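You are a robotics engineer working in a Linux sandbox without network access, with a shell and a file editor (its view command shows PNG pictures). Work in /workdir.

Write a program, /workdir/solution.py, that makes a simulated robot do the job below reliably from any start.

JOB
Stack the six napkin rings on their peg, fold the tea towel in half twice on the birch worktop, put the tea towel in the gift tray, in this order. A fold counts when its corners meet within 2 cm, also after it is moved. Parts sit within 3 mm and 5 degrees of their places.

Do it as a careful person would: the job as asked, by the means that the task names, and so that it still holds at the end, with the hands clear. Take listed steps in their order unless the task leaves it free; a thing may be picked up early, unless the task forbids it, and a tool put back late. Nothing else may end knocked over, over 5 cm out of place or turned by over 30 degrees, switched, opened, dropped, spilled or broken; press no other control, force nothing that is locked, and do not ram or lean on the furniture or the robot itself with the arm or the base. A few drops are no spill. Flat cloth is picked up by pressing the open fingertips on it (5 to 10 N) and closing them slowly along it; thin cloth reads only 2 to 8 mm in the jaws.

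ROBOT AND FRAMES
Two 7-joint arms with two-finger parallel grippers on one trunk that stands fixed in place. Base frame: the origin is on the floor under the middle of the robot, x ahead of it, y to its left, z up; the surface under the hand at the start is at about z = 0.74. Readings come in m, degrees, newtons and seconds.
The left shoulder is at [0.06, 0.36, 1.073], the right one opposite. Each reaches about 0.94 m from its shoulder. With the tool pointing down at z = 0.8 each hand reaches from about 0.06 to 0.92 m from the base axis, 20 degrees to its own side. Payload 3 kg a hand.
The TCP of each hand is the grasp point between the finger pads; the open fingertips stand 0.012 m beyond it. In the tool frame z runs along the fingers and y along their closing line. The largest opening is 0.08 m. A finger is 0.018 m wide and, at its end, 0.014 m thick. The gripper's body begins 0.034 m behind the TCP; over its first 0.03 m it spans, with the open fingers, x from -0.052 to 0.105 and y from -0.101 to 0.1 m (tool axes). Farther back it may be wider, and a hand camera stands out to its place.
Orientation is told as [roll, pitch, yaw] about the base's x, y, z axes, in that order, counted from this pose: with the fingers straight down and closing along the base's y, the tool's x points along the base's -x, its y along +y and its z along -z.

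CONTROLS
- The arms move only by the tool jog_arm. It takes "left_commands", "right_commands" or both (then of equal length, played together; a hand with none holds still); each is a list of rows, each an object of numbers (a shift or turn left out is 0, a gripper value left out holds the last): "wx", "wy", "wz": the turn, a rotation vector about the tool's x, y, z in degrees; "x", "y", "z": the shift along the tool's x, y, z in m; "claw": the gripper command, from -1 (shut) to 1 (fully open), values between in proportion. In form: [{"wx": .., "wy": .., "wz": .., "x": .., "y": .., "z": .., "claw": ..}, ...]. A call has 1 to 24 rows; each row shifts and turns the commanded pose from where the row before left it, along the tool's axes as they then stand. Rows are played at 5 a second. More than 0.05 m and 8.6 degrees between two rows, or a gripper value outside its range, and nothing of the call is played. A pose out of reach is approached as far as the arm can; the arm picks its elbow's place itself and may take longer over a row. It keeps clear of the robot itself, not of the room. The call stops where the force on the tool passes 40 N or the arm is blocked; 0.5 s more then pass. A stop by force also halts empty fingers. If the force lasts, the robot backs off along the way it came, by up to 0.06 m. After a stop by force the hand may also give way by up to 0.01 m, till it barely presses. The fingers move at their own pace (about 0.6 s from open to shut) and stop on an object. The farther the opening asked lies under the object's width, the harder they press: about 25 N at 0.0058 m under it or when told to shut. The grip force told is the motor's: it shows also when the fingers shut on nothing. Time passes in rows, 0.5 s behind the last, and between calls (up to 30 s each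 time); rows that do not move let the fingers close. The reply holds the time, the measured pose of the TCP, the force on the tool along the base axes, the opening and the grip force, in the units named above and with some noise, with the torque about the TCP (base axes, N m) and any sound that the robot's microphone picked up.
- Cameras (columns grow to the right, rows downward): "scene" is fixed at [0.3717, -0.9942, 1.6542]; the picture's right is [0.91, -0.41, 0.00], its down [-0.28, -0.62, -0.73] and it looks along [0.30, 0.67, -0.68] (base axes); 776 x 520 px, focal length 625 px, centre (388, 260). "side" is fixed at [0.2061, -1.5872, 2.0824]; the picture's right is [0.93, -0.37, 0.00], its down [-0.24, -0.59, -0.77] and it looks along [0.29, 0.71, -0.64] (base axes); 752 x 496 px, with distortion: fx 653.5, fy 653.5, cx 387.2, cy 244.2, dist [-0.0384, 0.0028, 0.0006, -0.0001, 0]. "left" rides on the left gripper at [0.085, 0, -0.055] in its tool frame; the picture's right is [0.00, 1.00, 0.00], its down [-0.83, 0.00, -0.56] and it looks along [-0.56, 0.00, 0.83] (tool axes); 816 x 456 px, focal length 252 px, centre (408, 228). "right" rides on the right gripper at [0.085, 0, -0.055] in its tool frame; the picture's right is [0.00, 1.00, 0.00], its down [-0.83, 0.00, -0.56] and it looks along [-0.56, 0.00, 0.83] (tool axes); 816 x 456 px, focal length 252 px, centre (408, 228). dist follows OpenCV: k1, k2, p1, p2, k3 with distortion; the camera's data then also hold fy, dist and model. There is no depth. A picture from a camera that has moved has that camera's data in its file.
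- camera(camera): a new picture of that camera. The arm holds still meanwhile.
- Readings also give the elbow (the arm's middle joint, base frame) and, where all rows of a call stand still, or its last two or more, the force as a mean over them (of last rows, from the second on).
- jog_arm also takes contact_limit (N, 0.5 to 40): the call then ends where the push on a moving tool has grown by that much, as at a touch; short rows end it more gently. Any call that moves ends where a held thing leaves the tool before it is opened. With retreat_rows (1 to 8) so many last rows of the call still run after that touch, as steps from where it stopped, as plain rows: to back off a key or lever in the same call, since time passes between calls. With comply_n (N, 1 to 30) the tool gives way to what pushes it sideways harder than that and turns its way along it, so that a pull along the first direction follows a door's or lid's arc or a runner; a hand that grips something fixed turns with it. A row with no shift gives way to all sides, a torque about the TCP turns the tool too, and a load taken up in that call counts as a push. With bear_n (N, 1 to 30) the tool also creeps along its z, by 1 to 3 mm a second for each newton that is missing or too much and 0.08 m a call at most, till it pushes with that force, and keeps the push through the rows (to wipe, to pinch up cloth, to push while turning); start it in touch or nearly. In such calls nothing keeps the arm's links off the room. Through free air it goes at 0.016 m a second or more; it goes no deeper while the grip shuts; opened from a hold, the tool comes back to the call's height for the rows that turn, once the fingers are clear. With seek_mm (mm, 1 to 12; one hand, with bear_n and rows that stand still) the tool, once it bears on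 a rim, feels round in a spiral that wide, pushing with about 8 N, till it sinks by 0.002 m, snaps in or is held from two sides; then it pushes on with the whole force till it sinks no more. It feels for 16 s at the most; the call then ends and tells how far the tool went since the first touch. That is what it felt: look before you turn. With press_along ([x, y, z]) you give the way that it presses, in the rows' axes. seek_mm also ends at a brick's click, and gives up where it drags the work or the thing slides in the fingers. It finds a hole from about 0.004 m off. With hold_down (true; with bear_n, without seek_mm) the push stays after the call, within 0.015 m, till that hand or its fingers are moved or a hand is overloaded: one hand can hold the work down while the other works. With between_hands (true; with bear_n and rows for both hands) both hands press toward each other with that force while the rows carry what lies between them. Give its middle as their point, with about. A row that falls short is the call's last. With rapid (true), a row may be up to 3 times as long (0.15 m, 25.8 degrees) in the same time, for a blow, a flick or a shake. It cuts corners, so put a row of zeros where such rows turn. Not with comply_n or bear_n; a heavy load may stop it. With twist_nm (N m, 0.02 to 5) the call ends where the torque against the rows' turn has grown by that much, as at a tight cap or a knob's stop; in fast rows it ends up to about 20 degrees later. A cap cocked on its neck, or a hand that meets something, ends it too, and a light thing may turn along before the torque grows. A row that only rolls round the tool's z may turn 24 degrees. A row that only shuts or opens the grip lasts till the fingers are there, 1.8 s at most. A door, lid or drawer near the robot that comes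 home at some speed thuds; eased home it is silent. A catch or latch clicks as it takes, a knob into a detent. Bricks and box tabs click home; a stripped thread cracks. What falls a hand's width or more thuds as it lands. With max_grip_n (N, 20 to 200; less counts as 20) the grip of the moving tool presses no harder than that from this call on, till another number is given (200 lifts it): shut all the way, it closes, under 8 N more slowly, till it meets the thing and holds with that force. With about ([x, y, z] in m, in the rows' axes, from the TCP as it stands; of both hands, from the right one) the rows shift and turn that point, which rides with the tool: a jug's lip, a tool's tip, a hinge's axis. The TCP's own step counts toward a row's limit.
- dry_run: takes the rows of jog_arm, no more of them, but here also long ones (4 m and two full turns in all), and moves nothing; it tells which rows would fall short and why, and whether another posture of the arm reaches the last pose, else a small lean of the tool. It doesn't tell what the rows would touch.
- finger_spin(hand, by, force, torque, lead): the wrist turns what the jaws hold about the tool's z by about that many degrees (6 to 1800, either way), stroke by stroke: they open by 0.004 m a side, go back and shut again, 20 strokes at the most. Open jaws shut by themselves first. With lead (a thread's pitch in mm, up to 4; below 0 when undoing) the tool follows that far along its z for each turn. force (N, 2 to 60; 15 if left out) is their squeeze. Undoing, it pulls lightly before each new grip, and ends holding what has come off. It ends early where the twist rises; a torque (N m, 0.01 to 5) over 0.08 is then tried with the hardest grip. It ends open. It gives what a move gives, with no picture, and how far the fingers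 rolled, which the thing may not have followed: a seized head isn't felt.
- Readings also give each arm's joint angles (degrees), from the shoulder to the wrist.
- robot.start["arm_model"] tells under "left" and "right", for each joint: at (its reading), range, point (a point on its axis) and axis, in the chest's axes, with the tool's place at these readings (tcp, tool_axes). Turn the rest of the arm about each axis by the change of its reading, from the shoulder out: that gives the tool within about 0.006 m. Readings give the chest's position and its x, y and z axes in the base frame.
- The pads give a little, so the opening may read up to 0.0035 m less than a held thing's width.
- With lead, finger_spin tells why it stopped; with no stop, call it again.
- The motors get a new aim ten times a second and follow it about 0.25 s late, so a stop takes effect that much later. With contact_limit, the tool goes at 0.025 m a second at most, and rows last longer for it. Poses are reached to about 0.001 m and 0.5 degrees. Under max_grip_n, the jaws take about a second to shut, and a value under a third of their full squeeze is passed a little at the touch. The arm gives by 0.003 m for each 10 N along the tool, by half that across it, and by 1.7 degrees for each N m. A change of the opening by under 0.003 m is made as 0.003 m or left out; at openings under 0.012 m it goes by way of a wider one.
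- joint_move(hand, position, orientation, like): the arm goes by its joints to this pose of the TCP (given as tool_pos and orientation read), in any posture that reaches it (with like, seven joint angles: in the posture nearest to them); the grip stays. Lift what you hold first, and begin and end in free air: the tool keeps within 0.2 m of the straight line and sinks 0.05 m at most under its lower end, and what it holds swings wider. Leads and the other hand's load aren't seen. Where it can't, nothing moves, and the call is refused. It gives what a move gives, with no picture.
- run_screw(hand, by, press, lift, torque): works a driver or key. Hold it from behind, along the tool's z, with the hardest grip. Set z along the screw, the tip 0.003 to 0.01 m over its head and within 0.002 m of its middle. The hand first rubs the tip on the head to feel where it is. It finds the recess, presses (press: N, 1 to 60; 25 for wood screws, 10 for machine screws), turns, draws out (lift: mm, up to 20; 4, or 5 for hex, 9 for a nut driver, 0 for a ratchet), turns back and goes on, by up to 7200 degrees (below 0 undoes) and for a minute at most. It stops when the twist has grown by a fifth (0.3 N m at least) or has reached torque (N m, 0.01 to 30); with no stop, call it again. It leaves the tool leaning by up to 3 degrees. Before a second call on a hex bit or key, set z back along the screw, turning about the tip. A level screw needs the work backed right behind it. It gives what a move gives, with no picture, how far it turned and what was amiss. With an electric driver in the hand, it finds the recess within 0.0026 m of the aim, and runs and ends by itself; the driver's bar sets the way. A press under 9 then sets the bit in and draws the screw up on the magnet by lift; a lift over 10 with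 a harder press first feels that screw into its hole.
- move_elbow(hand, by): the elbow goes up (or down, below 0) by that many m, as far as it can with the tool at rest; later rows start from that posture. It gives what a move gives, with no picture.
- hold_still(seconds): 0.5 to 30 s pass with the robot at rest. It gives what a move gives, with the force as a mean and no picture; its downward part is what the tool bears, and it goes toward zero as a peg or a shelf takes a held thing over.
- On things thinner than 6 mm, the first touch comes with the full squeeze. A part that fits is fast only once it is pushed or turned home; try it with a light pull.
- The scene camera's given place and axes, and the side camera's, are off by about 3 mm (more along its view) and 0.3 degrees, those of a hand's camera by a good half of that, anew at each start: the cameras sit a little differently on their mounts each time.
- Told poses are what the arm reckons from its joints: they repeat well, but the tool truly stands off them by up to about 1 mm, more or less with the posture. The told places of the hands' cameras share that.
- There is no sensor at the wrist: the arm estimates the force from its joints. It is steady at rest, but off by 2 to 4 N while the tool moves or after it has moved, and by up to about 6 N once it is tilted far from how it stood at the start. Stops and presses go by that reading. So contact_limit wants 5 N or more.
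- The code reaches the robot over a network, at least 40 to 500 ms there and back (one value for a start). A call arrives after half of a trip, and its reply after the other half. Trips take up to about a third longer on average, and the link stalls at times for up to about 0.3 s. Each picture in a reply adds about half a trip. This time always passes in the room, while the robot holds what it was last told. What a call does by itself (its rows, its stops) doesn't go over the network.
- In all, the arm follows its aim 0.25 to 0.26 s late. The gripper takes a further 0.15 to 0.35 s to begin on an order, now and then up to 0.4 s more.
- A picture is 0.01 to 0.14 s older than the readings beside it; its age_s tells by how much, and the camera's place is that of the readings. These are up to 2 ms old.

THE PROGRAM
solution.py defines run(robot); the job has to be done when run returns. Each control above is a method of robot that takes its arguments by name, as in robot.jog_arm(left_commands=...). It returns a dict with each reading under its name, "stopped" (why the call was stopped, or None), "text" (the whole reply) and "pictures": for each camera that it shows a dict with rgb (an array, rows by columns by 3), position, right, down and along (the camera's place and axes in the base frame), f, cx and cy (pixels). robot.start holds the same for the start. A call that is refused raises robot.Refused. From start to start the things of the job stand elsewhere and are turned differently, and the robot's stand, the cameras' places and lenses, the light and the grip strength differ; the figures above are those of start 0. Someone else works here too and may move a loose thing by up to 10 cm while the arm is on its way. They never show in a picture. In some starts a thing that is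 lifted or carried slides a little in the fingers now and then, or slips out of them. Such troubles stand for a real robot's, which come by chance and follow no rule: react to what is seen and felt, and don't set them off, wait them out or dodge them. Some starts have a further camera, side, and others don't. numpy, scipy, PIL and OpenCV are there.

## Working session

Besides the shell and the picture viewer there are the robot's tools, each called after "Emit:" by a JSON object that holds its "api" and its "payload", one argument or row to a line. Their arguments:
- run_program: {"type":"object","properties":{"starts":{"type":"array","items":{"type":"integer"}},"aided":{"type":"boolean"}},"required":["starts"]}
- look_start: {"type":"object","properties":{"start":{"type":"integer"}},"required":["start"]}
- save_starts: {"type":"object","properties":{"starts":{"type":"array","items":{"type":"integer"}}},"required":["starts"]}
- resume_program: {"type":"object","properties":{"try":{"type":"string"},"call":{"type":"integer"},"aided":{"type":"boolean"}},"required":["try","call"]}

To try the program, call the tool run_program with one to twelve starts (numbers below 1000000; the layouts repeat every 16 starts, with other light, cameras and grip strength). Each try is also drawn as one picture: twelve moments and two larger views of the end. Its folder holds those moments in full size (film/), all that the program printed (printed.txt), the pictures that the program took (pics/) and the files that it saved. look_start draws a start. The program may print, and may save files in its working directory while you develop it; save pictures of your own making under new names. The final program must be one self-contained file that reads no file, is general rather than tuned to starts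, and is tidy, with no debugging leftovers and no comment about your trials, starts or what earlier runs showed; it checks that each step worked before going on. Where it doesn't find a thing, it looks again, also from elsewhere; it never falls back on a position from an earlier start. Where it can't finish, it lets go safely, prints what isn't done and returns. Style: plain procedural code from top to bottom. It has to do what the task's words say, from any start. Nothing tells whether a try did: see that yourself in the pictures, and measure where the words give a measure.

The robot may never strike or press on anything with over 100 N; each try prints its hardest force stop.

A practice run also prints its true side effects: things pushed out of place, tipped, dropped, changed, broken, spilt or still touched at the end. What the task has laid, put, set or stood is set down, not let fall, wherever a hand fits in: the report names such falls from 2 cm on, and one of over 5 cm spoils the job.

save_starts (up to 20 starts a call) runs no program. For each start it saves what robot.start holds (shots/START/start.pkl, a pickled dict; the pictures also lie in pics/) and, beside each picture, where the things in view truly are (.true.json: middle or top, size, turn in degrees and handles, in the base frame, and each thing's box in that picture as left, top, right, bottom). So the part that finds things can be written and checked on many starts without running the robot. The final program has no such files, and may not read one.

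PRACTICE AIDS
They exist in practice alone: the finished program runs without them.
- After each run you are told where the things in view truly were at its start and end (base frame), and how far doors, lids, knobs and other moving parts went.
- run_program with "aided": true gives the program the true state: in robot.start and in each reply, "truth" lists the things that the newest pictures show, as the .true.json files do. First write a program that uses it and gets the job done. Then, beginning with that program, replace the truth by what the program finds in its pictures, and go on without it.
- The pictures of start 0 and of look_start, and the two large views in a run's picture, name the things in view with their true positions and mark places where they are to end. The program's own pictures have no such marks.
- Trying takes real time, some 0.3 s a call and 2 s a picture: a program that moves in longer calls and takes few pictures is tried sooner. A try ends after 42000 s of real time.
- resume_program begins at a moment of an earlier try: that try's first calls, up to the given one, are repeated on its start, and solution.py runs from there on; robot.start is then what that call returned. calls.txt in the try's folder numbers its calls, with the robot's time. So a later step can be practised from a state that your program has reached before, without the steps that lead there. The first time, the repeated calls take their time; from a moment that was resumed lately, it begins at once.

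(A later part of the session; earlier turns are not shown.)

```bash
cd /workdir; cat src/d_motion.py src/dbg.py; cat /tmp/v2.py; cat tools/show.sh; cat tools/data.py
```

```text
# ---------------------------------------------------------------- moving and looking

HANDS = ('left', 'right')
UPRIGHT_PLACE = [0.6, 0.3, 1.0]
UPRIGHT_JOINTS = [3.0, 3.0, 3.0, 124.0, 0.0, 53.0, 6.0]     # the left arm at that place, with its elbow up
ELBOW_RADIUS = 0.112


def hand_pose(cell, hand):
    now = cell['now']
    turn = Rotation.from_euler('xyz', now[hand + '_orientation'], degrees=True)
    return pose_of(now[hand + '_tool_pos'], turn.as_matrix() @ FINGERS_DOWN)


def opening(cell, hand):
    return cell['now'][hand + '_width']


def claw_for(width):
    return float(np.clip(width / 0.04 - 1, -1, 1))


def left_arm(start, joints):
    """The left arm at some joint angles: its joints as points and axes, and its tool's place and axes."""
    model = start['arm_model']['left']
    turn, shift, points, axes = np.eye(3), np.array(start['chest position']), [], []
    for change, point, axis in zip(np.radians(joints - model['at']), np.array(model['point']), np.array(model['axis'])):
        points.append(turn @ point + shift)
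        axes.append(turn @ axis)
        own = cv2.Rodrigues(change * axis)[0]
        turn, shift = turn @ own, shift + turn @ (point - own @ point)
    return np.array(points), np.array(axes), turn @ model['tcp'] + shift, turn @ np.transpose(model['tool_axes'])


def foresee(cell, path):
    """The least room that the left arm would have along a path: from the wall, and from its joints' ends in degrees.

    Like the arm itself, this follows the path with the least motion of the joints.
    """
    start, joints = cell['robot'].start, np.array(cell['now']['left_joint angles'])
    low, high = np.transpose(start['arm_model']['left']['range'])
    way = [hand_pose(cell, 'left'), *path]
    wall_room = joint_room = np.inf
    for begin, end in zip(way[:-1], way[1:]):
        change = np.linalg.norm((end - begin).reshape(2, 3), axis=1) / [0.012, 3.0]
        for goal in [*np.linspace(begin, end, int(change.max()) + 2)[1:], end]:
            points, axes, place, tool = left_arm(start, joints)
            error = [*(goal[:3] - place), *cv2.Rodrigues(axes_of(goal) @ tool.T)[0].ravel()]
            effects = np.hstack([np.cross(axes, place - points), axes])
            joints = joints + np.degrees(effects @ np.linalg.solve(effects.T @ effects + 1e-5 * np.eye(6), error))
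            wall_room = min(wall_room, cell['wall'] - max(points[3, 1] + ELBOW_RADIUS, points[4, 1] + 0.085))
            joint_room = min(joint_room, *(joints - low), *(high - joints))
    return wall_room, joint_room


def row_between(a, b):
    """The row that takes a hand from one pose to the next."""
    axes = axes_of(a)
    shift = (b[:3] - a[:3]) @ axes
    turn = Rotation.from_matrix(axes.T @ axes_of(b)).as_rotvec(degrees=True)
    return dict(zip(('x', 'y', 'z', 'wx', 'wy', 'wz'), map(float, [*shift, *turn])))


def play(cell, rows, **limits):
    """Play rows for one hand or both; returns why they were stopped, or None."""
    for first in range(0, len(next(iter(rows.values()))), 24):
        part = {hand + '_commands': own[first:first + 24] for hand, own in rows.items()}
        cell['now'] = cell['robot'].jog_arm(**part, **limits)
        if cell['now']['stopped']:
            return cell['now']['stopped']
    return None


def nears_wall(cell, path, room):
    """Whether a path would bring the left arm closer to the wall than that, and closer than it is."""
    return foresee(cell, path)[0] < min(foresee(cell, [hand_pose(cell, 'left')])[0] - 0.001, room)


def play_by_wall(cell, rows, left_poses, **limits):
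    """Play rows one at a time, raising the left elbow again whenever it has swung toward the wall."""
    for index, goal in enumerate(left_poses):
        if nears_wall(cell, [goal], 0.03):
            cell['now'] = cell['robot'].move_elbow(hand='left', by=0.05)
        if nears_wall(cell, [goal], 0.0):
            return 'the wall is in the way'
        stopped = play(cell, {hand: own[index:index + 1] for hand, own in rows.items()}, **limits)
        if stopped:
            return stopped
    return None


def move(cell, paths, step=0.04, width=None, **limits):
    """Move one hand or both through lists of poses of equal length; returns whether they arrived."""
    ways = np.array([[hand_pose(cell, hand), *path] for hand, path in paths.items()]).swapaxes(0, 1)
    stations = [ways[0]]
    for begin, end in zip(ways[:-1], ways[1:]):
        change = np.linalg.norm((end - begin).reshape(-1, 2, 3), axis=2) / [step, 8.0]
        stations += list(np.linspace(begin, end, int(change.max()) + 2)[1:])
    poses = dict(zip(paths, np.swapaxes(stations, 0, 1)))
    rows = {hand: [row_between(a, b) for a, b in zip(own[:-1], own[1:])] for hand, own in poses.items()}
    if width is not None:
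        for own in rows.values():
            own[0]['claw'] = claw_for(width)
    if 'left' in paths and nears_wall(cell, paths['left'], 0.015):
        stopped = play_by_wall(cell, rows, poses['left'][1:], **limits)
    else:
        stopped = play(cell, rows, **limits)
    return not stopped and all(np.linalg.norm(hand_pose(cell, hand)[:3] - path[-1][:3]) < 0.008
                               for hand, path in paths.items())


def travel(cell, paths, **options):
    """A move through free air that has to arrive."""
    if not move(cell, paths, **options):
        if not move(cell, {hand: path[-1:] for hand, path in paths.items()}, **options):
            raise GiveUp('a hand cannot get to its place (%s)' % cell['now']['stopped'])


def set_opening(cell, hands, width):
    return play(cell, {hand: [{'claw': claw_for(width)}] for hand in hands})


def look(cell, hand):
    """A new view from a hand's camera, whose place is corrected by where it sees its own open fingers."""
    picture = cell['robot'].camera(camera=hand)['pictures'][hand]
    errors = cell['mount'][hand]
    if opening(cell, hand) > 0.0795:
        error = mount_error(picture)
        errors += [] if error is None else [error]
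    view = make_view(picture)
    view['opening'] = opening(cell, hand)
    if errors:
        view['position'] = view['position'] + np.median(errors, axis=0) @ [view['right'], view['down'], view['along']]
    return view


def rise(cell, hands, height):
    """Draw hands back along their fingers until they are at least that high."""
    poses = {hand: hand_pose(cell, hand) for hand in hands}
    paths = {hand: [backed_off(now, (height - now[2]) / -axes_of(now)[2, 2])]
             for hand, now in poses.items() if now[2] < height - 0.005}
    if paths:
        travel(cell, paths)


def straighten(cell):
    """Bring the left elbow upright again if it has wandered aside, from where it would swing toward the wall."""
    joints = cell['now']['left_joint angles']
    if abs(joints[0] - joints[2]) > 25:
        rise(cell, ['left'], UPRIGHT_PLACE[2])
        cell['now'] = cell['robot'].joint_move(hand='left', position=UPRIGHT_PLACE, orientation=[0.0, 0.0, 0.0],
                                               like=UPRIGHT_JOINTS)




# ======== debug layer (development only)
import pickle, time, traceback
DBG = {'log': [], 'truth': None, 'n': 0}
np.set_printoptions(suppress=True, precision=4, linewidth=200)
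ARM_MODEL = {'left': {'at': [3.51, -34.53, 2.92, 143.18, 1.75, 71.34, 5.39], 'range': [[-164.0, 164.0], [-99.0, 99.0], [-164.0, 164.0], [6.0, 174.0], [-164.0, 164.0], [-33.0, 179.0], [-209.0, 119.0]], 'point': [[0.06, 0.36, 0.0], [0.06, 0.36, 0.0], [-0.1188, 0.371, 0.2603], [-0.0513, 0.3626, 0.307], [0.3369, 0.3237, 0.2622], [0.3369, 0.3237, 0.2622], [0.4245, 0.3154, 0.1552]], 'axis': [[0.0, 0.0, -1.0], [0.0613, 0.9981, 0.0], [0.5658, -0.0347, -0.8238], [0.1031, 0.9943, 0.0289], [-0.9432, 0.0885, 0.3202], [0.0934, 0.9956, -0.0001], [0.0003, 0.0001, 1.0]], 'slides': [False, False, False, False, False, False, False], 'tcp': [0.4245, 0.3154, 0.0552], 'tool_axes': [[-1.0, -0.0005, 0.0003], [-0.0005, 1.0, -0.0001], [-0.0003, -0.0001, -1.0]]}}
class Proxy:
    def __init__(self, robot):
        self.r = robot; self.start = dict(robot.start); self.Refused = robot.Refused
        if 'arm_model' not in self.start: self.start['arm_model'] = ARM_MODEL; self.start.setdefault('chest position', [0, 0, 1.073])
        DBG['truth'] = robot.start.get('truth'); DBG['last'] = robot.start
    def __getattr__(self, name):
        f = getattr(self.r, name)
        def g(**kw):
            r = f(**kw); DBG['n'] += 1
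            if r.get('truth'): DBG['truth'] = r['truth']
            if 'left_tool_pos' in r: DBG['last'] = r
            DBG['log'].append((DBG['n'], name, {k: v for k, v in kw.items() if 'commands' not in k}, {k: v for k, v in r.items() if k not in ('pictures',)}))
            if r.get('stopped'): say('STOP', name, {k: v for k, v in kw.items() if 'commands' not in k}, r['stopped'], r.get('left_tool_pos'), r.get('left_force'), r.get('right_tool_pos'), r.get('right_force'))
            if name in ('joint_move', 'move_elbow'): say(name, r['left_joint angles'], r['left_elbow'])
            if 'leant' in r.get('text', ''): say('LEANT', [l for l in r['text'].splitlines() if 'leant' in l])
            if 'sound' in r.get('text', ''): say('SOUND', [l for l in r['text'].splitlines() if 'sound' in l])
            return r
        return g
def say(*a):
    with open('dbg.txt', 'a') as f: print('[%d t=%.0f]' % (DBG['n'], DBG['last']['t']), *a, file=f)
def truth(name): return [t for t in (DBG['truth'] or []) if t['name'] == name]
def wrap(name, after=None, before=None):
    f = globals().get(name)
    if f is None: return
    def g(*a, **k):
        if before: before(*a, **k)
        r = f(*a, **k)
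        if after: after(r, *a, **k)
        return r
    globals()[name] = g
def mm(v): return np.round(np.asarray(v) * 1000, 1).tolist()
def ring_txt(ring):
    T = truth('napkin ring'); s = '%s tilt %.0f q%.2f' % (np.round(ring[0], 3), angle_between(ring[1], UP), ring[2] if len(ring) > 2 else 0)
    if T:
        t = min(T, key=lambda t: np.linalg.norm(ring[0] - t['centre'])); s += ' err %s true tilt %s' % (mm(ring[0] - t['centre']), t['tilt'])
    return s
def peg_txt(peg):
    if peg is None: return 'None'
    T = truth('wooden peg'); s = '%s tilt %.1f' % (np.round(peg[0], 4), angle_between(peg[1], UP))
    if T: s += ' err %s true tilt %s' % (mm(peg[0] + peg[1] * .0695 - T[0]['centre']), T[0]['tilt'])
    return s
def _survey(r, cell):
    say('survey', len(cell['ring views']), 'views; edges', cell['near edge'], cell['wall'], 'stacked', cell['stacked'], 'peg', peg_txt(cell['peg']), 'mount', [mm(e) for e in cell['mount']['left'][-2:]])
    for g in cell['rings']: say('    ', ring_txt(g))
wrap('survey_rings', _survey)
wrap('choose_grasp', lambda r, cell, ring, like=None: say('grasp', ring_txt(ring), '->', np.round(r, 3), np.round(foresee(cell, [entry_for(r), r]), 3)))
wrap('pick_ring', lambda r, cell, ring: say('picked', None if r is None else (mm(r[0]), np.round(r[1], 2)), 'w', opening(cell, 'left'), 'elbow', cell['now']['left_elbow']))
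def _inhand(r, cell, held):
    now = hand_pose(cell, 'left'); A = axes_of(now)
    say('in hand', None if r[1] is None else (mm(r[1][0]), np.round(r[1][1], 2), ring_txt((now[:3] + A @ r[1][0], A @ r[1][1]))))
wrap('look_in_hand', _inhand)
wrap('fit_peg', lambda r, views, foot, axis, stacked, reach: DBG.__setitem__('pegq', r[2]) or (reach < .0025 and say('   low peg', peg_txt(r), 'q%.2f' % r[2])))
wrap('check_peg', lambda r, cell, view: say('peg', r, peg_txt(cell['peg']), 'q%.2f' % DBG['pegq']))
wrap('count_stacked', lambda r, view, peg: say('count', r))
def tw_txt():
    t = truth('tea towel')
    if not t: return 'no truth'
    t = t[0]; C = np.array(t['own_corners']); D = [round(1000*np.linalg.norm(C[i]-C[j])) for i, j in ((0,1),(2,3),(0,3),(1,2),(0,2),(1,3))]
    return '%s top %s d %s' % (np.round(C*1000).astype(int).tolist(), t['top_z'], D)
import os
START = int(os.getcwd().split('start')[-1].split('_')[0]) if 'start' in os.getcwd() else 0
def aided(): return DBG['truth'] is not None
def snap(cell, cam='scene'): cell['robot'].camera(camera=cam)
def true_corners(cell, cam='scene'):
    if not aided(): return None
    if cam: snap(cell, cam)
    t = truth('tea towel')
    return np.array(t[0]['own_corners']) if t else None
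def ints(v): return np.round(np.asarray(v) * 1000).astype(int).tolist()
def stage(cell, tag):
    C = true_corners(cell)
    if C is None: return say(tag, 'w', mm([opening(cell, h) for h in HANDS]))
    L, R = hand_pose(cell, 'left')[:3], hand_pose(cell, 'right')[:3]; u = unit((L - R)[:2]); v = np.array([u[1], -u[0]])
    say(tag, 'across', ints((C[:, :2] - L[:2]) @ v), 'along', ints((C[:, :2] - L[:2]) @ u), 'z', ints(C[:, 2] - .74), 'w', mm([opening(cell, h) for h in HANDS]))
def rel(cell, tag, heading, cam='scene'):
    C = true_corners(cell, cam)
    if C is None: return
    q = (C[:, :2] - C[:, :2].mean(0)) @ turn2(heading)
    say('REL', tag, 'long', ints(-q[:, 0]), 'side', ints(q[:, 1]), 'max', round(1000 * max(np.linalg.norm(a - b) for a in C for b in C)), 'top', round(truth('tea towel')[0]['top_z'] * 1000 - 740))
def cloth_txt(r): return '%s yaw %.1f miss %.0f' % (ints(r['centre']), r['yaw'], 1000 * r['miss'])
wrap('see_cloth', lambda r, cell, near, size, *a: say('see', ints(size), cloth_txt(r), ints(r['corners']), 'true', tw_txt()))
wrap('see_packet', lambda r, cell, near, heading: say('packet', cloth_txt(r), 'near', ints(near), round(heading)))
wrap('see_tray', lambda r, cell: say('tray', ints(cell['tray'][0]), cell['tray'][1], [(t['top'], t['yaw']) for t in truth('gift tray') if 'top' in t]))
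wrap('survey_worktop', lambda r, cell: say('worktop board', ints(cell['board'].mean(0)), 'peg', peg_txt(cell['peg'])))
wrap('bare_share', lambda r, views, corners: say('bare %.3f' % r))
wrap('lift_peg', lambda r, cell: say('peg lifted', opening(cell, 'left'), cell['now']['left_force']))
wrap('press', lambda r, cell, places, force: r or say('PRESS failed', [hand_pose(cell, h) for h in places]))
wrap('move', lambda r, cell, paths, **k: r or say('SHORT', {h: np.round(p[-1] - hand_pose(cell, h), 3).tolist() for h, p in paths.items()}, k, cell['now']['left_joint angles']))
def _pinch(r, cell, hands, force, drift):
    if len(hands) == 2:
        stage(cell, 'pinch%d' % (1 + (force > 8)))
        if force > 8 and aided(): snap(cell, 'left')
    else: say('grip', r, mm(opening(cell, 'right')))
wrap('pinch', _pinch)
def _fold1(r, cell, near):
    C = true_corners(cell)
    if C is not None: say('PAIR c0-c3', ints(C[0, :2] - C[3, :2]), 'c1-c2', ints(C[1, :2] - C[2, :2]))
wrap('first_fold', _fold1)
wrap('second_fold', lambda r, cell, near: rel(cell, 'free', 0))
wrap('settle_in_tray', lambda r, cell: rel(cell, 'end', cell['tray'][1] - 90, None))

_run = run
def run(robot):
    t0 = time.time(); say('CFG', TUNE) if not DBG.__setitem__('last', robot.start) else 0
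    try: _run(Proxy(robot))
    except Exception:
        say(traceback.format_exc()); print("crashed")
    finally:
        say('end, real time', time.time() - t0); pickle.dump(DBG['log'], open('log.pkl', 'wb'))
import sys,glob,re
sys.path.insert(0,'tools')
from data import *
out=[]
for run in sys.argv[1:]:
    L=open('runs/'+run+'/dbg.txt').read().splitlines()
    k=[i for i,l in enumerate(L) if 'see [336, 230]' in l][-1]; n=int(L[k][1:].split()[0])
    r=[l for l in L if 'REL free' in l][-1]; si=np.array(eval(re.search(r'side (\[.*?\])',r).group(1))); s=(si[0]+si[3]-si[1]-si[2])/2
    log=pickle.load(open('runs/'+run+'/log.pkl','rb')); pr=[x for x in log if x[0]>n and x[2].get('bear_n')==10][0][3]
    Lp,Rp=np.array(pr['left_tool_pos'])[:2],np.array(pr['right_tool_pos'])[:2]
    Vs=views(run); vs=[v for v in Vs if v[0]<=n][-2:]; hov=[v for v in Vs if v[0]>n][:2]
    u=S.unit(Lp-Rp); x=np.array([u[1],-u[0]])
    a,b=np.meshgrid(np.arange(.19,-.19,-.001),np.arange(.23,-.06,-.001),indexing='ij'); g=S.with_height(Rp+a[...,None]*x+b[...,None]*u,.743)
    view=vs[1][2]; px=S.project(view,g).astype('f4'); t=cv2.remap(view['rgb'],px[...,0],px[...,1],cv2.INTER_CUBIC)
    cl=S.from_above([v[2] for v in vs],g,S.cloth_map,0.,agreed=True)>.55
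    def mid(bb):
        col=int(round((.23-bb)*1000)); rows=[np.flatnonzero(cl[:,c]) for c in range(col-3,col+4)]; f=np.median([190-r[0] for r in rows]); nr=np.median([190-r[-1] for r in rows]); return '%4.1f/%d'%((f+nr)/2,f-nr)
    red=S.from_above([view],g,lambda v:-v['red'],0.); w=np.clip(red-.12,0,None)*(abs(a)<.045)*(b>-.02)*(b<.06)
    print(run,'s %5.1f'%s,'mid at L',mid(np.linalg.norm(Lp-Rp)),'.1',mid(.1),'.04',mid(.04),'R',mid(0.),'flower',np.round(1000*np.array([(w*a).sum(),(w*b).sum()])/w.sum(),1))
    t=(255*(t/255.)**2.5).astype('u1'); cv2.line(t,(0,190),(289,190),(0,0,255),1); cv2.circle(t,(230,190),4,(0,0,255),1); cv2.putText(t,'%s %.1f'%(run[-3:],s),(5,16),0,.55,(0,0,255),2); out.append(t)
sheet(out,6,'view/a.png')
#!/bin/sh
for d in /workdir/runs/$1_*; do echo == ${d##*_start}; grep -E "${2:-CFG|pinch2|hang2|REL|STOP|PAIR|Error|GiveUp:}" $d/dbg.txt | sed -E 's/^\[[0-9]+ t=[0-9]+\] +//; s/ d \[[^]]*\]//; s/,//g' | cut -c1-${3:-140}; done
import sys,pickle,glob,json; sys.path.insert(0,'tools'); sys.path.insert(0,'.')
import numpy as np, cv2, v as V
from PIL import Image
import importlib.util,types
S=types.ModuleType('S'); exec(''.join(open(f).read() for f in sorted(glob.glob('/workdir/src/[a-z]_*.py'))),S.__dict__)
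np.set_printoptions(suppress=True,precision=4,linewidth=200)
def views(run):
    """list of (call number, hand, view, truth, reading)"""
    L=pickle.load(open(f'runs/{run}/log.pkl','rb')); files=[f for f in sorted(glob.glob(f'runs/{run}/pics/*.png'),key=lambda f:int(f.split('/')[-1].split('_')[0])) if not f.split('/')[-1].startswith('000')]
    cams=[l for l in L if l[1]=='camera']; files=files[len(files)-len(cams):]
    out=[]; last=None; mount={'left':[],'right':[]}; k=0
    for n,name,kw,r in L:
        if 'left_tool_pos' in r: last=r
        if name=='camera':
            f=files[k]; k+=1; h=kw['camera']
            if h not in mount: continue
            p=V.load(f); p['file']=f
            class R:
                def camera(self,camera): return {'pictures':{camera:p}}
            out.append((n,h,S.look({'robot':R(),'now':last,'mount':mount},h),r.get('truth'),last))
    return out
def sheet(ims,cols,out):
    h=max(i.shape[0] for i in ims); w=max(i.shape[1] for i in ims); M=np.zeros((h*((len(ims)+cols-1)//cols),w*cols,3),np.uint8)
    for i,im in enumerate(ims): M[i//cols*h:i//cols*h+im.shape[0],i%cols*w:i%cols*w+im.shape[1]]=im
    Image.fromarray(M).save(out)
def draw(view,c,a,circ,size=380,span=.07,txt=''):
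    o,d=S.outline(view,c,a,circ); px=S.project(view,c+o); m=px.mean(0); k=size/(span*view['f']/((c-view['position'])@view['along']))
    M=np.array([[k,0,size/2-k*m[0]],[0,k,size/2-k*m[1]]])
    im=cv2.warpAffine(view['rgb'],M,(size,size),flags=cv2.INTER_CUBIC)
    for u in px: cv2.circle(im,tuple(int(round(x)) for x in M@[*u,1]),1,(0,255,0),-1)
    cv2.putText(im,txt,(4,14),0,.45,(0,0,255),1)
    return im
```

```bash
cd /workdir; cat exp/y0.py exp/r0.py exp/c0.py; ls runs | tr '\n' ' ' | tail -c 2500; python3 /tmp/v2.py 027_start817 027_start823 027_start818 027_start827 027_start822 027_start831 027_start821 027_start820 027_start816 027_start819 027_start829 2>&1 | tail -20
```

```text
def go(f):
    global _run
    def g(robot):
        cell = {'robot': robot, 'now': robot.start, 'mount': {'left': [], 'right': []}, 'wall': np.inf,
                'near edge': {10: .25, 14: .35}.get(START % 16, .3), 'board': None, 'tray': None, 'peg': None, 'stacked': 0, 'rings': []}
        try: f(cell)
        except GiveUp as e: say('GiveUp:', e)
    _run = g
def index(first): return (START - first) // 16 * 2 + (START % 16 == 14)
def to_half(cell):
    travel(cell, {'right': [pose((0.5, -0.2, LOOK_HEIGHT))]})
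    return first_fold(cell, survey_worktop(cell)['centre'])
def pinch_on(cell, hands, force, toward, step=.006):
    """close; the TCP drifts toward the finger that stays (a base direction), or not at all"""
    for _ in range(3):
        rows = {}
        for h in hands:
            s = 0 if toward is None else np.sign(axes_of(hand_pose(cell, h))[:2, 1] @ toward); rows[h] = []
            for gap in np.arange(max(opening(cell, k) for k in hands) - step, 0.011, -step):
                rows[h] += [{'y': float(step / 2 * s)}] * (toward is not None) + [{'claw': claw_for(gap)}]
            rows[h] += [{'claw': -1.0}, {}]
        if not play(cell, rows, bear_n=force): break
    return holds_cloth(cell, hands)
def unpinch(cell, hands, force, toward, w, step=.008):
    rows = {}
    for h in hands:
        s = 0 if toward is None else -np.sign(axes_of(hand_pose(cell, h))[:2, 1] @ toward); rows[h] = []
        for gap in np.arange(.016, w + .001, step):
            rows[h] += [{'y': float(step / 2 * s)}] * (toward is not None) + [{'claw': claw_for(gap)}]
    play(cell, rows, bear_n=force)
def where(cell, tag, cam='scene'):
    C = true_corners(cell, cam); L = hand_pose(cell, 'left')
    if C is not None: say(tag, 'x', ints(C[:, 0] - L[0]), 'y', ints(C[:, 1] - L[1]), 'z', ints(C[:, 2] - TOP), 'L', ints(L[:3]), 'w', mm([opening(cell, h) for h in HANDS]), 'top', round(truth('tea towel')[0]['top_z'] * 1000 - 740))
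def edge_fold(cell, near, d, w, hl, hr, short, low, brush, force=7):
    towel = see_cloth(cell, near, HALF_SIZE, 0.012); far, close = towel['corners'][2:]
    angle = np.degrees(np.arctan2(*(far - close)[::-1])); Q = turn2(angle); half = (.228 - hl - hr) / 2; Y = (-90., 90.)
    mid = far + Q @ [-d + w / 2, -hl - half]
    places = abreast(with_height(mid, TOP), half, angle, Y)
    hover(cell, places, w, towel); press(cell, places, force); where(cell, 'E press')
    pinch_on(cell, HANDS, force, -Q[:, 0]); where(cell, 'E pinch'); snap(cell, 'left')
    a = (hand_pose(cell, 'left')[:2] + hand_pose(cell, 'right')[:2]) / 2; b = close + Q @ [d + short, -hl - half]
    way = [(*(a + (b - a) * (1 - np.cos(t)) / 2), TOP + .014 + (low - .002) * t / np.pi + .105 * np.sin(t), angle, 0) for t in np.linspace(0, np.pi, 11)]
    carry(cell, way, half, Y, .016); where(cell, 'E laid'); snap(cell, 'left')
    set_opening(cell, HANDS, .03 if brush else .06); where(cell, 'E open'); snap(cell, 'left')
    if brush: travel(cell, {h: [hand_pose(cell, h) + pose((*(-brush * Q[:, 0]), 0))] for h in HANDS}, step=.01)
    rise(cell, HANDS, .81); where(cell, 'E free'); snap(cell, 'left'); rel(cell, 'free', 0, None)
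    return close + Q @ [.086, -.114]
def ridge_fold(cell, near, hr, offr, offl=-.003, w=.08, hl=.025):
    towel = see_cloth(cell, near, HALF_SIZE, 0.012); far, close = towel['corners'][2:]; yaws = (-90., 90.)
    Q = turn2(np.degrees(np.arctan2(*(far - close)[::-1])))
    L, R = ((far + close) / 2 + Q @ v for v in ([offl, -hl], [offr, hr - .228]))
    half_gap = np.linalg.norm(L - R) / 2; near = (L + R) / 2; angle = np.degrees(np.arctan2(*(L - R)[::-1])) - 90
    take_pleat(cell, towel, abreast(with_height(near, TOP), half_gap, angle, yaws), w, 10)
    x, y, high = work_line(cell) - 0.125, near[1], TOP + 0.185
    lay = [(x + onward, y, TOP + height, 0, 0) for onward, height in ((0.0, 0.185), (0.12, 0.14), (0.23, 0.06), (0.27, 0.025))]
    carry(cell, [(*near, TOP + 0.014, angle, 0), (*near, high, angle, 0), lay[0]], half_gap, yaws, 0.014)
    cell['now'] = cell['robot'].hold_still(seconds=1.0)
    carry(cell, lay, half_gap, yaws, 0.016)
    release_crease(cell, 0.035, (0.035, 0.0, 0.005)); rel(cell, 'free', 0)
    return np.array([x + 0.2, L[1] - .09])
def pleat_trial(cell, near, side, g, w, aside, force, shift, anchor=True):
    """side 1: by the first crease (toward -y), 0: by the second (toward +x); carried along shift"""
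    packet = see_cloth(cell, near, PACKET_SIZE, 0.04)
    travel(cell, {'left': [pose((0.55, 0.33, LOOK_HEIGHT))]})
    heading = packet['yaw'] - 90 * side; Q = turn2(heading); d = Q[:, 0]
    q = (packet['outline'] - packet['centre']) @ Q
    front = np.median(q[(abs(q[:, 1] - aside) < .02) & (q[:, 0] > 0), 0])
    place = {'right': pose(with_height(packet['centre'] + Q @ [front - g, aside], TOP), heading + 90)}
    hover(cell, place, w, packet); press(cell, place, force)
    pinch_on(cell, ['right'], force, -d if anchor else None); say('T', side, g, w, aside, 'w', mm(opening(cell, 'right'))); rel(cell, 'gripped', packet['yaw'])
    p = hand_pose(cell, 'right'); e = p + pose((*(shift * d), 0))
    move(cell, {'right': [at_height(p, TOP + .065), at_height(e - pose((*(.04 * d), 0)), TOP + .065), at_height(e, TOP + .02)]}, step=.01); rel(cell, 'moved', packet['yaw'])
    play(cell, {'right': [{}] * 5}, bear_n=6); unpinch(cell, ['right'], 6, -d, w)
    rise(cell, ['right'], .83); rel(cell, 'end', packet['yaw']); snap(cell, 'right')
    return packet['centre'] + shift * d
def new_cell(robot, wall=.58, near=.3):
    return {'robot': robot, 'now': robot.start, 'mount': {'left': [], 'right': []}, 'wall': wall, 'near edge': near,
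            'board': rectangle_corners(np.array([.5, .45]), 0, BOARD_SIZE), 'tray': None, 'peg': (np.array([.6, .35, BOARD_TOP]), UP), 'stacked': 6, 'rings': []}
def resumed(f, **k):
    global _run
    def g(robot):
        try: f(new_cell(robot, **k))
        except GiveUp as e: say('GiveUp:', e)
    _run = g
RUN = int(os.path.basename(os.getcwd()).split('_')[0]) if 'start' in os.getcwd() else 0
def find_packet(cell):
    L, R = hand_pose(cell, 'left'), hand_pose(cell, 'right')
    near = (L[:2] + R[:2]) / 2 - [0.105, 0]
    return see_cloth(cell, near, PACKET_SIZE, 0.04)
def edges(packet):
    """outline in the packet's frame"""
    Q = turn2(packet['yaw']); return Q, (packet['outline'] - packet['centre']) @ Q
def side_look(cell, target, yaw, lean=45, back=0.05, z=.815):
    d = turn2(yaw)[:, 0]
    p = pose((*(target - back * d), z), yaw, -lean * d)
    move(cell, {'right': [at_height(p, 0.9), p]}, width=0.08); snap(cell, 'right'); move(cell, {'right': [at_height(p, 0.9)]})
def push_trial(cell, packet, along, z, by, width=0.0):
    Q, q = edges(packet); x0 = np.median(q[(abs(q[:, 1]) < .08) & (q[:, 0] < 0), 0]) + along
    y0 = q[abs(q[:, 0] - x0) < .012, 1].min()
    a, b = (pose((*(packet['centre'] + Q @ [x0, y]), TOP + TIP + z), packet['yaw']) for y in (y0 - .02, y0 - .009 + by))
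    a[3] += 90; b[3] += 90
    travel(cell, {'right': [at_height(a, .9), at_height(a, .79)]}, width=width); move(cell, {'right': [a]}, step=.008)
    snap(cell, 'right'); move(cell, {'right': [b]}, step=.003); rel(cell, 'pushed %g %g %g' % (along, z, by), packet['yaw']); say(tw_txt()); snap(cell, 'right')
    move(cell, {'right': [a, at_height(a, .85)]}, step=.01); rel(cell, 'left', packet['yaw']); say(tw_txt())
def push_series(cell, packet, along, z, bys, side=-1):
    Q, q = edges(packet); x0 = np.median(q[(abs(q[:, 1]) < .08) & (q[:, 0] < 0), 0]) + along
    y0 = side * (side * q[abs(q[:, 0] - x0) < .012, 1]).max()
    at = lambda by: pose((*(packet['centre'] + Q @ [x0, y0 + side * (.014 - by)]), TOP + TIP + z), packet['yaw'])
    a = at(-.012)
    travel(cell, {'right': [at_height(a, .9), at_height(a, .79)]}, width=0.0); move(cell, {'right': [a]}, step=.008)
    for by in bys:
        move(cell, {'right': [at(by)]}, step=.003); rel(cell, 'pushed %g %g %g' % (along, z, by), packet['yaw'], 'right'); say(tw_txt())
    move(cell, {'right': [a, at_height(a, .85)]}, step=.01); rel(cell, 'left', packet['yaw'], 'right'); say(tw_txt())
def pull_trial(cell, packet, along, z, w, inset, pulls, lift=.008):
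    Q, q = edges(packet); x0 = np.median(q[(abs(q[:, 1]) < .08) & (q[:, 0] < 0), 0]) + along
    y0 = q[abs(q[:, 0] - x0) < .012, 1].min() + inset
    at = lambda dx, dy, h: pose((*(packet['centre'] + Q @ [x0 + dx, y0 + dy]), TOP + TIP + h), packet['yaw'])
    a = at(0, 0, z); R = lambda tag: (rel(cell, tag, packet['yaw'], 'right'), say(tw_txt()[:82], mm(opening(cell, 'right'))))
    travel(cell, {'right': [at_height(a, .9), at_height(a, .79)]}, width=w); move(cell, {'right': [a]}, step=.008); R('down')
    play(cell, {'right': [{'claw': claw_for(g)} for g in np.arange(w - .008, .011, -.008)] + [{'claw': -1.0}, {}]}); R('shut')
    for dx, dy in pulls:
        move(cell, {'right': [at(dx, dy, z + lift)]}, step=.003); R('pulled %g %g' % (dx, dy))
    set_opening(cell, ['right'], w); rise(cell, ['right'], .83); R('left')
def go_r(cell, path, step): draw(cell, {'right': path}, step=step)
def solo_fold(cell, near, hh=.114, off=-.003, w=.08, force=10):
    towel = see_cloth(cell, near, HALF_SIZE, 0.012); far, close = towel['corners'][2:]
    angle = np.degrees(np.arctan2(*(far - close)[::-1])); Q = turn2(angle)
    travel(cell, {'left': [pose((0.55, 0.36, LOOK_HEIGHT))]})
    spot = (far + close) / 2 + Q @ [off, -hh]
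    place = {'right': pose(with_height(spot, TOP), angle + 90)}
    hover(cell, place, w, towel); press(cell, place, force); pinch_on(cell, ['right'], force, None); say('W', mm(opening(cell, 'right'))); snap(cell, 'right'); snap(cell)
    centre, heading = cell['tray'][0], cell['tray'][1] - 90; ahead, left = turn2(heading).T
    at = lambda onward, height: pose(with_height(centre + onward * ahead + (.114 - hh) * left, TOP + height), heading + 90)
    go_r(cell, [at_height(place['right'], TOP + .014), at_height(place['right'], TOP + .185)], .014); snap(cell)
    go_r(cell, [at(-.45, .185)], .014); cell['now'] = cell['robot'].hold_still(seconds=1.0); rel(cell, 'hang', heading)
    go_r(cell, [at(-.45 + o, h) for o, h in ((0.12, 0.14), (0.23, 0.06), (0.27, 0.025))], .016); rel(cell, 'laid', heading)
    return at, heading
def carry_on(cell, at, heading, loosen=.03):
    if loosen:
        set_opening(cell, ['right'], loosen); cell['now'] = cell['robot'].hold_still(seconds=1.0); rel(cell, 'loose', heading); snap(cell, 'right')
        set_opening(cell, ['right'], 0.0); say('W', mm(opening(cell, 'right')))
    go_r(cell, [at(-.16, .065), at(-.09, .065), at(.02, .055), at(.07, .028)], .01); rel(cell, 'in', heading)
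    set_opening(cell, ['right'], .035); rise(cell, ['right'], .86); rel(cell, 'end', heading); snap(cell, 'right')
def sweep_trial(cell, packet, depth, sweep, z1, z0, w=.045, force=9, aside=0.0):
    Q, q = edges(packet); hems = np.median(q[(abs(q[:, 1]) < .08) & (q[:, 0] < -.04), 0]); tip = np.median(q[(abs(q[:, 1]) < .03) & (q[:, 0] > .04), 0])
    say('CFG', depth, sweep, z1, z0, w, force, 'length', mm(tip - hems)); yaw = packet['yaw']; d = Q[:, 0]
    at = lambda onward, z: pose(with_height(packet['centre'] + Q @ [hems + depth + w / 2 + onward, aside], TOP + TIP + z), yaw + 90)
    hover(cell, {'right': at(sweep, 0)}, w, packet)
    travel(cell, {'right': [at(sweep, .04)]}, step=.03); move(cell, {'right': [at(sweep, z1)]}, step=.006); snap(cell, 'right')
    move(cell, {'right': [at(0, z0)]}, step=.003); rel(cell, 'swept', yaw, 'right')
    play(cell, {'right': [{}] * 6}, bear_n=force); snap(cell, 'right')
    pinch_on(cell, ['right'], force, -d); say('W', mm(opening(cell, 'right'))); rel(cell, 'gripped', yaw, 'right')
    centre, heading = cell['tray'][0], cell['tray'][1] - 90; ahead, last = turn2(heading)[:, 0], depth - 0.078
    path = [pose(with_height(centre + onward * ahead, TOP + height), heading + 90) for onward, height in ((-0.09, 0.06), (last - 0.05, 0.05), (last, 0.028))]
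    draw(cell, {'right': [at_height(hand_pose(cell, 'right'), TOP + 0.06)] + path}, step=0.01); rel(cell, 'in', heading, 'right')
    set_opening(cell, ['right'], 0.035); rise(cell, ['right'], .86); rel(cell, 'end', heading, 'right')
def grip_trial(cell, packet, g, w=.045, force=9, aside=0.0, lean=0.0, back=0.0, lift=.06, step=.006):
    Q, q = edges(packet); tip = np.median(q[(abs(q[:, 1] - aside) < .015) & (q[:, 0] > .04), 0])
    say('CFG', g, w, force, aside, lean, back, lift); yaw = packet['yaw']; d = Q[:, 0]
    place = {'right': pose(with_height(packet['centre'] + Q @ [tip - g + w / 2, aside], TOP), yaw + 90, lean * d)}
    hover(cell, place, w, packet); press(cell, place, force)
    pinch_on(cell, ['right'], force, -d, step); say('W', mm(opening(cell, 'right'))); rel(cell, 'gripped', yaw, 'right')
    if not holds_cloth(cell, ['right']): return False
    centre, heading = cell['tray'][0], cell['tray'][1] - 90; ahead, left = turn2(heading).T; last = .072
    path = [pose(with_height(centre + onward * ahead + aside * left, TOP + height), heading + 90, -back * ahead) for onward, height in ((-0.09, lift), (last - 0.05, lift - .01), (last, 0.028))]
    path[-1][4:] = 0
    draw(cell, {'right': [at_height(hand_pose(cell, 'right'), TOP + lift - .02)] + path}, step=0.01)
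    set_opening(cell, ['right'], 0.035); rise(cell, ['right'], .86); rel(cell, 'end', heading, 'right')
    return True
002_start0 003_start10 004_start10 005_start10 006_start10 007_start10 008_start10 009_start10 010_start10 011_start10 012_start10 013_start10 015_start1 015_start2 016_start1 016_start10 016_start3 016_start7 017_start3 018_start32 018_start33 018_start34 018_start35 018_start36 018_start37 018_start38 018_start39 019_start33 019_start42 019_start46 019_start58 020_start106 020_start110 020_start122 020_start126 020_start138 020_start142 020_start154 020_start158 020_start170 020_start174 020_start186 020_start190 021_start202 021_start206 021_start218 021_start222 021_start234 021_start238 021_start250 021_start254 021_start266 021_start270 021_start282 021_start286 022_start298 022_start302 022_start314 022_start318 022_start330 022_start334 022_start346 022_start350 022_start362 022_start366 022_start378 022_start382 023_start394 023_start398 023_start410 023_start414 023_start426 023_start430 023_start442 023_start446 023_start458 023_start462 023_start474 023_start478 024_start490 024_start494 024_start506 024_start510 024_start522 024_start526 024_start538 024_start542 024_start554 024_start558 024_start570 024_start574 025_start586 025_start590 025_start602 025_start606 025_start618 025_start622 025_start634 025_start638 025_start650 025_start654 025_start666 025_start670 026_start800 026_start801 026_start802 026_start803 026_start804 026_start807 026_start808 026_start811 026_start812 026_start815 027_start816 027_start817 027_start818 027_start819 027_start820 027_start821 027_start822 027_start823 027_start825 027_start827 027_start829 027_start831 028_start825 029_start842 029_start846 029_start858 029_start862 029_start874 029_start878 029_start890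 029_start894 029_start906 029_start910 029_start922 029_start926 030_start906 031_start906 032_start906 033_start906 034_start906 035_start906 036_start906 037_start906 038_start906 039_start906 040_start906 /tmp/v2.py:19: RuntimeWarning: invalid value encountered in divide
  print(run,'s %5.1f'%s,'mid at L',mid(np.linalg.norm(Lp-Rp)),'.1',mid(.1),'.04',mid(.04),'R',mid(0.),'flower',np.round(1000*np.array([(w*a).sum(),(w*b).sum()])/w.sum(),1))
027_start817 s  15.5 mid at L  2.5/345 .1  2.5/347 .04 -0.5/343 R -2.0/344 flower [nan nan]
027_start823 s  15.5 mid at L  3.0/344 .1  2.0/346 .04 -0.5/341 R -1.5/341 flower [nan nan]
027_start818 s   8.5 mid at L  2.5/343 .1  2.0/346 .04  0.5/343 R -2.0/342 flower [-1.9 30.5]
027_start827 s   8.5 mid at L  2.0/342 .1  1.5/345 .04  0.0/342 R -1.0/344 flower [nan nan]
027_start822 s   3.5 mid at L  1.0/338 .1  0.5/341 .04 -2.0/338 R -1.0/346 flower [ 8. 46.]
027_start831 s   3.5 mid at L  3.0/342 .1  2.0/344 .04 -1.0/340 R -3.5/339 flower [nan nan]
027_start821 s   1.5 mid at L  2.5/343 .1  1.5/345 .04 -0.5/341 R -2.5/341 flower [nan nan]
027_start820 s   1.5 mid at L  2.5/339 .1  2.0/342 .04 -0.5/339 R -2.5/341 flower [nan nan]
027_start816 s  -0.5 mid at L  2.0/342 .1  1.0/344 .04 -1.5/341 R -3.0/342 flower [-6. 26.]
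027_start819 s -11.0 mid at L  1.5/341 .1  1.5/343 .04 -0.5/339 R -4.0/338 flower [ 5.9 43.3]
027_start829 s -12.5 mid at L  2.5/343 .1  1.5/345 .04 -1.0/344 R -2.5/345 flower [nan nan]
```

```bash
cd /workdir; ls exp; for r in 022 023 024 025; do tools/show.sh $r "CFG|pinch2|REL free" 150; done | cut -c1-150 | head -190
```

```text
base.py
c0.py
e1.py
e10.py
e11.py
e12.py
e13.py
e2.py
e3.py
e4.py
e5.py
e6.py
e7.py
e8.py
e9.py
h.py
k.py
k2.py
r0.py
x1.py
x2.py
x3.py
x4.py
x5.py
x6.py
x7.py
x8.py
x9.py
y0.py
== 298
CFG (0 0.04 0.143 0 1) (10 0.025 0.027 0) (0.058 0.06 0)
pinch2 across [117 -133 -141 142] along [34 28 19 16] z [4 1 1 1] w [3.7 3.6]
REL free long [-37 8 16 13] side [26 3 -10 -19] z [1 2 2 1] top 27 w [29.8 30.4]
== 302
CFG (0 0.04 0.143 1 1) (10 0.025 0.027 0.002) (0.052 0.07 1)
pinch2 across [126 -132 -137 141] along [28 27 19 12] z [3 1 1 1] w [5.0 7.4]
REL free long [-22 1 10 11] side [15 5 -6 -13] z [1 3 2 1] top 27 w [29.8 30.5]
== 314
CFG (0 0.04 0.143 2 1) (10 0.018 0.04 0) (0.028 0.045 1)
pinch2 across [130 -128 -137 128] along [20 22 12 -17] z [1 1 1 1] w [8.0 7.6]
REL free long [-5 -4 8 1] side [6 21 7 -34] z [1 1 1 3] top 21 w [29.6 30.0]
== 318
CFG (0 0.04 0.138 0 1) (10 0.035 0.018 0) (0.058 0.06 0)
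pinch2 across [138 -136 -141 139] along [33 33 25 23] z [3 1 1 1] w [11.5 7.3]
REL free long [-32 28 12 -8] side [10 5 -3 -11] z [1 2 2 1] top 83 w [29.7 30.4]
== 330
CFG (0 0.044 0.143 1 1) (10 0.025 0.027 0) (0.052 0.07 1)
pinch2 across [134 -139 -144 121] along [26 24 17 7] z [4 1 1 1] w [9.0 7.1]
REL free long [-9 9 15 -15] side [9 8 -5 -12] z [1 5 1 4] top 27 w [30.1 30.1]
== 334
CFG (-0.003 0.04 0.143 0 1) (10 0.025 0.027 0.002) (0.028 0.045 1)
pinch2 across [125 -129 -135 128] along [31 29 22 23] z [3 1 1 1] w [4.6 4.0]
REL free long [-12 0 8 4] side [8 7 -1 -14] z [1 2 1 1] top 27 w [29.7 29.9]
== 346
CFG (0 0.036 0.143 1 1) (10 0.018 0.04 0) (0.058 0.06 0)
pinch2 across [135 -128 -133 137] along [18 22 15 11] z [3 1 1 1] w [4.2 8.5]
REL free long [-9 -2 6 5] side [-4 11 4 -11] z [1 3 1 1] top 21 w [30.1 29.5]
== 350
CFG (0.003 0.04 0.143 2 0) (10 0.035 0.018 0) (0.052 0.07 1)
pinch2 across [125 -128 -134 122] along [37 35 -1 -25] z [2 1 1 1] w [6.1 4.0]
REL free long [-15 7 15 -6] side [27 25 -10 -42] z [1 1 1 4] top 25 w [29.9 29.5]
== 362
CFG (0 0.04 0.138 1 0) (10 0.025 0.027 0) (0.028 0.045 1)
pinch2 across [132 -131 -135 135] along [27 25 19 19] z [3 1 1 1] w [7.7 7.7]
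REL free long [-5 -2 2 5] side [5 5 -3 -6] z [1 5 4 4] top 27 w [30.1 29.5]
== 366
CFG (0 0.044 0.143 2 0) (10 0.025 0.027 0.002) (0.058 0.06 0)
pinch2 across [129 -130 -139 129] along [29 27 -9 -6] z [1 1 1 1] w [5.1 6.9]
REL free long [-12 3 13 -4] side [23 16 -22 -17] z [1 1 1 2] top 29 w [30.0 30.3]
== 378
CFG (-0.003 0.04 0.143 1 0) (10 0.018 0.04 0) (0.052 0.07 1)
pinch2 across [138 -136 -143 137] along [16 16 8 10] z [3 1 1 1] w [10.8 7.4]
REL free long [-14 5 12 -3] side [3 5 -2 -7] z [1 3 1 2] top 23 w [29.7 30.2]
== 382
CFG (0 0.036 0.143 0 0) (10 0.035 0.018 0) (0.028 0.045 1)
pinch2 across [134 -130 -133 134] along [37 37 28 27] z [2 1 1 1] w [7.2 8.4]
REL free long [-7 -2 3 5] side [1 11 2 -13] z [1 1 2 2] top 24 w [30.0 29.7]
== 394
CFG 0 {}
== 398
CFG 1 {}
pinch2 across [135 -129 -134 136] along [24 27 20 17] z [3 1 1 1] w [7.0 4.0]
REL free long [-6 -2 3 6] side [1 6 0 -7] max 15 at [552 118] top 27 w [34.5 34.8]
== 410
CFG 2 {'w': 0.068}
== 414
CFG 3 {'w': 0.068}
pinch2 across [139 -141 -144 139] along [28 27 21 22] z [3 1 1 1] w [12.5 9.0]
REL free long [-17 5 15 -3] side [5 3 -4 -5] max 33 at [539 151] top 21 w [35.5 35.5]
== 426
CFG 0 {'hr': 0.06}
== 430
CFG 1 {'hr': 0.06}
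pinch2 across [132 -130 -134 135] along [26 28 23 18] z [3 1 1 1] w [7.4 7.0]
REL free long [-6 -4 4 7] side [-4 11 6 -14] max 27 at [548 124] top 22 w [34.6 34.7]
== 442
CFG 2 {'hr': 0.01}
== 446
CFG 3 {'hr': 0.01}
pinch2 across [137 -129 -133 137] along [23 27 21 18] z [3 1 1 1] w [6.3 8.5]
REL free long [-10 -2 6 7] side [4 10 -5 -9] max 21 at [549 147] top 25 w [34.9 34.9]
== 458
CFG 0 {'hold': 0.024}
== 462
CFG 1 {'hold': 0.024}
pinch2 across [138 -139 -140 138] along [28 25 19 19] z [3 2 1 1] w [22.1 24.5]
REL free long [-141 139 140 -140] side [1 6 0 -7] max 281 at [538 126] top 41 w [34.7 34.7]
== 474
CFG 2 {'w': 0.04 'off': -0.013 'force': 11}
== 478
CFG 3 {'w': 0.04 'off': -0.013 'force': 11}
pinch2 across [162 -137 -151 157] along [27 29 19 3] z [5 2 1 1] w [2.2 5.7]
REL free long [-3 -25 89 -62] side [67 71 -88 -51] max 196 at [520 82] top 35 w [35.2 34.9]
== 490
CFG 45 (0 0 0.02) (1 0.035 0.05 1)
pinch2 across [132 -132 -136 134] along [21 19 18 18] z [3 3 1 1] w [8.3 8.1]
REL free long [-5 -2 3 5] side [-3 6 5 -8] max 16 at [548 125] top 25 w [34.7 34.7]
== 494
CFG 0 (-0.004 -0.004 0.02) (1 0.04 0.06 0)
pinch2 across [135 -128 -133 137] along [23 26 20 15] z [3 1 1 1] w [6.8 4.1]
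REL free long [-5 -6 4 6] side [-2 11 1 -11] max 25 at [547 130] top 21 w [35.4 35.4]
== 506
CFG 0 (0.004 0.004 0.02) (0 0.012 0.045 1)
pinch2 across [124 -137 -141 125] along [26 21 14 19] z [3 1 1 1] w [6.7 5.9]
REL free long [-21 11 19 -10] side [11 -1 -9 -2] max 45 at [546 128] top 21 w [35.3 34.7]
== 510
CFG 45 (0 -0.005 0.05) (1 0.035 0.05 0)
pinch2 across [131 -131 -136 131] along [33 22 18 31] z [3 2 1 1] w [6.8 6.2]
REL free long [-9 -1 7 3] side [9 -4 -8 3] max 24 at [550 134] top 30 w [34.7 35.2]
== 522
CFG 0 (0 0.005 0.05) (1 0.045 0.07 1)
pinch2 across [138 -136 -141 150] along [25 29 23 16] z [3 1 1 1] w [5.3 7.0]
REL free long [-21 1 10 9] side [11 3 -7 -6] max 36 at [538 128] top 27 w [34.8 35.0]
== 526
CFG 0 (-0.004 -0.004 0.05) (0 0.022 0.06 1)
pinch2 across [134 -129 -137 136] along [31 25 -19 -9] z [1 1 1 1] w [7.2 4.6]
REL free long [-8 -4 6 6] side [26 16 -25 -19] max 53 at [546 134] top 33 w [35.0 35.3]
== 538
CFG 45 (0.004 0.004 0.05) (1 0.035 0.05 1)
pinch2 across [128 -137 -144 131] along [27 23 23 26] z [3 3 1 1] w [5.3 4.2]
REL free long [-17 5 14 -3] side [3 3 2 -7] max 31 at [541 127] top 22 w [35.0 35.0]
== 542
CFG 0 (0 0 0.02) (1 0.04 0.06 0)
pinch2 across [122 -138 -144 125] along [28 19 11 19] z [3 1 1 1] w [4.1 7.2]
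REL free long [-22 11 20 -10] side [12 -1 -11 1] max 49 at [550 129] top 27 w [35.0 35.0]
== 554
CFG 0 (0 -0.005 0.05) (0 0.012 0.045 1)
pinch2 across [136 -131 -132 135] along [30 23 19 23] z [3 2 1 1] w [6.0 7.5]
REL free long [-11 1 8 2] side [10 -4 -4 -3] max 24 at [553 141] top 23 w [35.1 35.1]
== 558
CFG 45 (0.004 0.004 0.02) (1 0.035 0.05 0)
pinch2 across [125 -136 -140 127] along [26 22 18 24] z [3 2 1 1] w [7.4 7.0]
REL free long [-21 10 19 -9] side [8 -2 -8 1] max 43 at [546 125] top 22 w [34.8 35.4]
== 570
CFG 0 (-0.004 -0.004 0.02) (1 0.045 0.07 1)
pinch2 across [134 -128 -133 136] along [28 27 19 19] z [3 1 1 1] w [7.2 5.5]
REL free long [-6 -5 6 7] side [6 5 -4 -6] max 18 at [548 132] top 21 w [35.0 35.3]
== 574
CFG 0 (0 0.005 0.05) (0 0.022 0.06 1)
pinch2 across [131 -132 -134 132] along [25 31 26 18] z [3 3 1 1] w [11.0 3.3]
REL free long [-11 8 7 -3] side [3 4 1 -9] max 19 at [546 126] top 34 w [34.5 35.2]
== 586
CFG A 0 (0 0.002 0.04 1)
pinch2 across [136 -127 -131 137] along [29 23 24 28] z [3 3 1 1] w [7.0 4.8]
REL free long [-7 -3 4 7] side [10 -6 -8 3] max 21 at [548 129] top 24 w [34.7 34.7]
== 590
CFG B 0 (0 0.002 0.04 1)
pinch2 across [141 -129 -138 139] along [110 108 109 111] z [3 3 1 1] w 5.5
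REL free long [-13 8 17 -12] side [10 -19 -9 19] max 43 at [537 106] top 47 w [79.8 35.4]
== 602
CFG C 0 (0 0.002 0.04 1)
pinch2 across [-199 -206 203 152] along [-79 -85 -88 -85] z [1 1 1 1] w 7.2
REL free long [48 10 -14 -43] side [46 3 -90 41] max 149 at [530 131] top 37 w [79.6 34.7]
== 606
CFG A 1 (0 0.005 0.045 1)
pinch2 across [135 -129 -134 135] along [25 28 26 22] z [3 2 1 1] w [6.8 4.7]
REL free long [-4 -4 4 5] side [-1 7 3 -9] max 18 at [544 133] top 19 w [34.7 35.3]
== 618
CFG B 1 (0 0.005 0.045 1)
pinch2 across [140 -130 -136 140] along [110 108 110 109] z [3 3 1 1] w 6.3
REL free long [-2 -8 15 -3] side [-57 18 10 28] max 85 at [548 110] top 40 w [80.0 34.9]
== 622
CFG C 1 (0 0.005 0.045 1)
== 634
CFG A 2 (0 0.0 0.035 1)
pinch2 across [133 -130 -134 134] along [26 22 23 24] z [3 3 1 1] w [6.8 6.5]
REL free long [-5 -4 4 5] side [5 0 -2 -2] max 12 at [545 117] top 26 w [35.4 35.4]
== 638
CFG B 2 (0 0.0 0.035 1)
pinch2 across [125 -135 -140 138] along [114 113 112 111] z [3 2 1 1] w 3.2
REL free long [-11 -7 5 14] side [-43 32 27 -17] max 75 at [550 109] top 33 w [79.9 35.3]
== 650
CFG C 2 (0 0.0 0.035 1)
pinch2 across [-208 -198 200 177] along [-73 -82 -81 -43] z [1 1 1 1] w 6.3
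REL free long [18 6 -17 -7] side [-7 -10 -1 17] max 36 at [488 124] top 30 w [79.5 35.2]
== 654
CFG A 3 (0 0.008 0.04 1)
pinch2 across [135 -127 -131 138] along [29 28 24 23] z [3 1 1 1] w [7.1 3.5]
REL free long [-5 -6 5 8] side [4 3 -3 -5] max 16 at [552 135] top 26 w [34.9 35.5]
== 666
CFG B 3 (0 0.008 0.04 1)
pinch2 across [140 -125 -137 139] along [112 110 108 112] z [3 2 1 1] w 5.0
REL free long [-26 15 13 -1] side [43 -58 9 5] max 110 at [554 112] top 48 w [80.0 34.8]
== 670
CFG C 3 (0 0.008 0.04 1)
```

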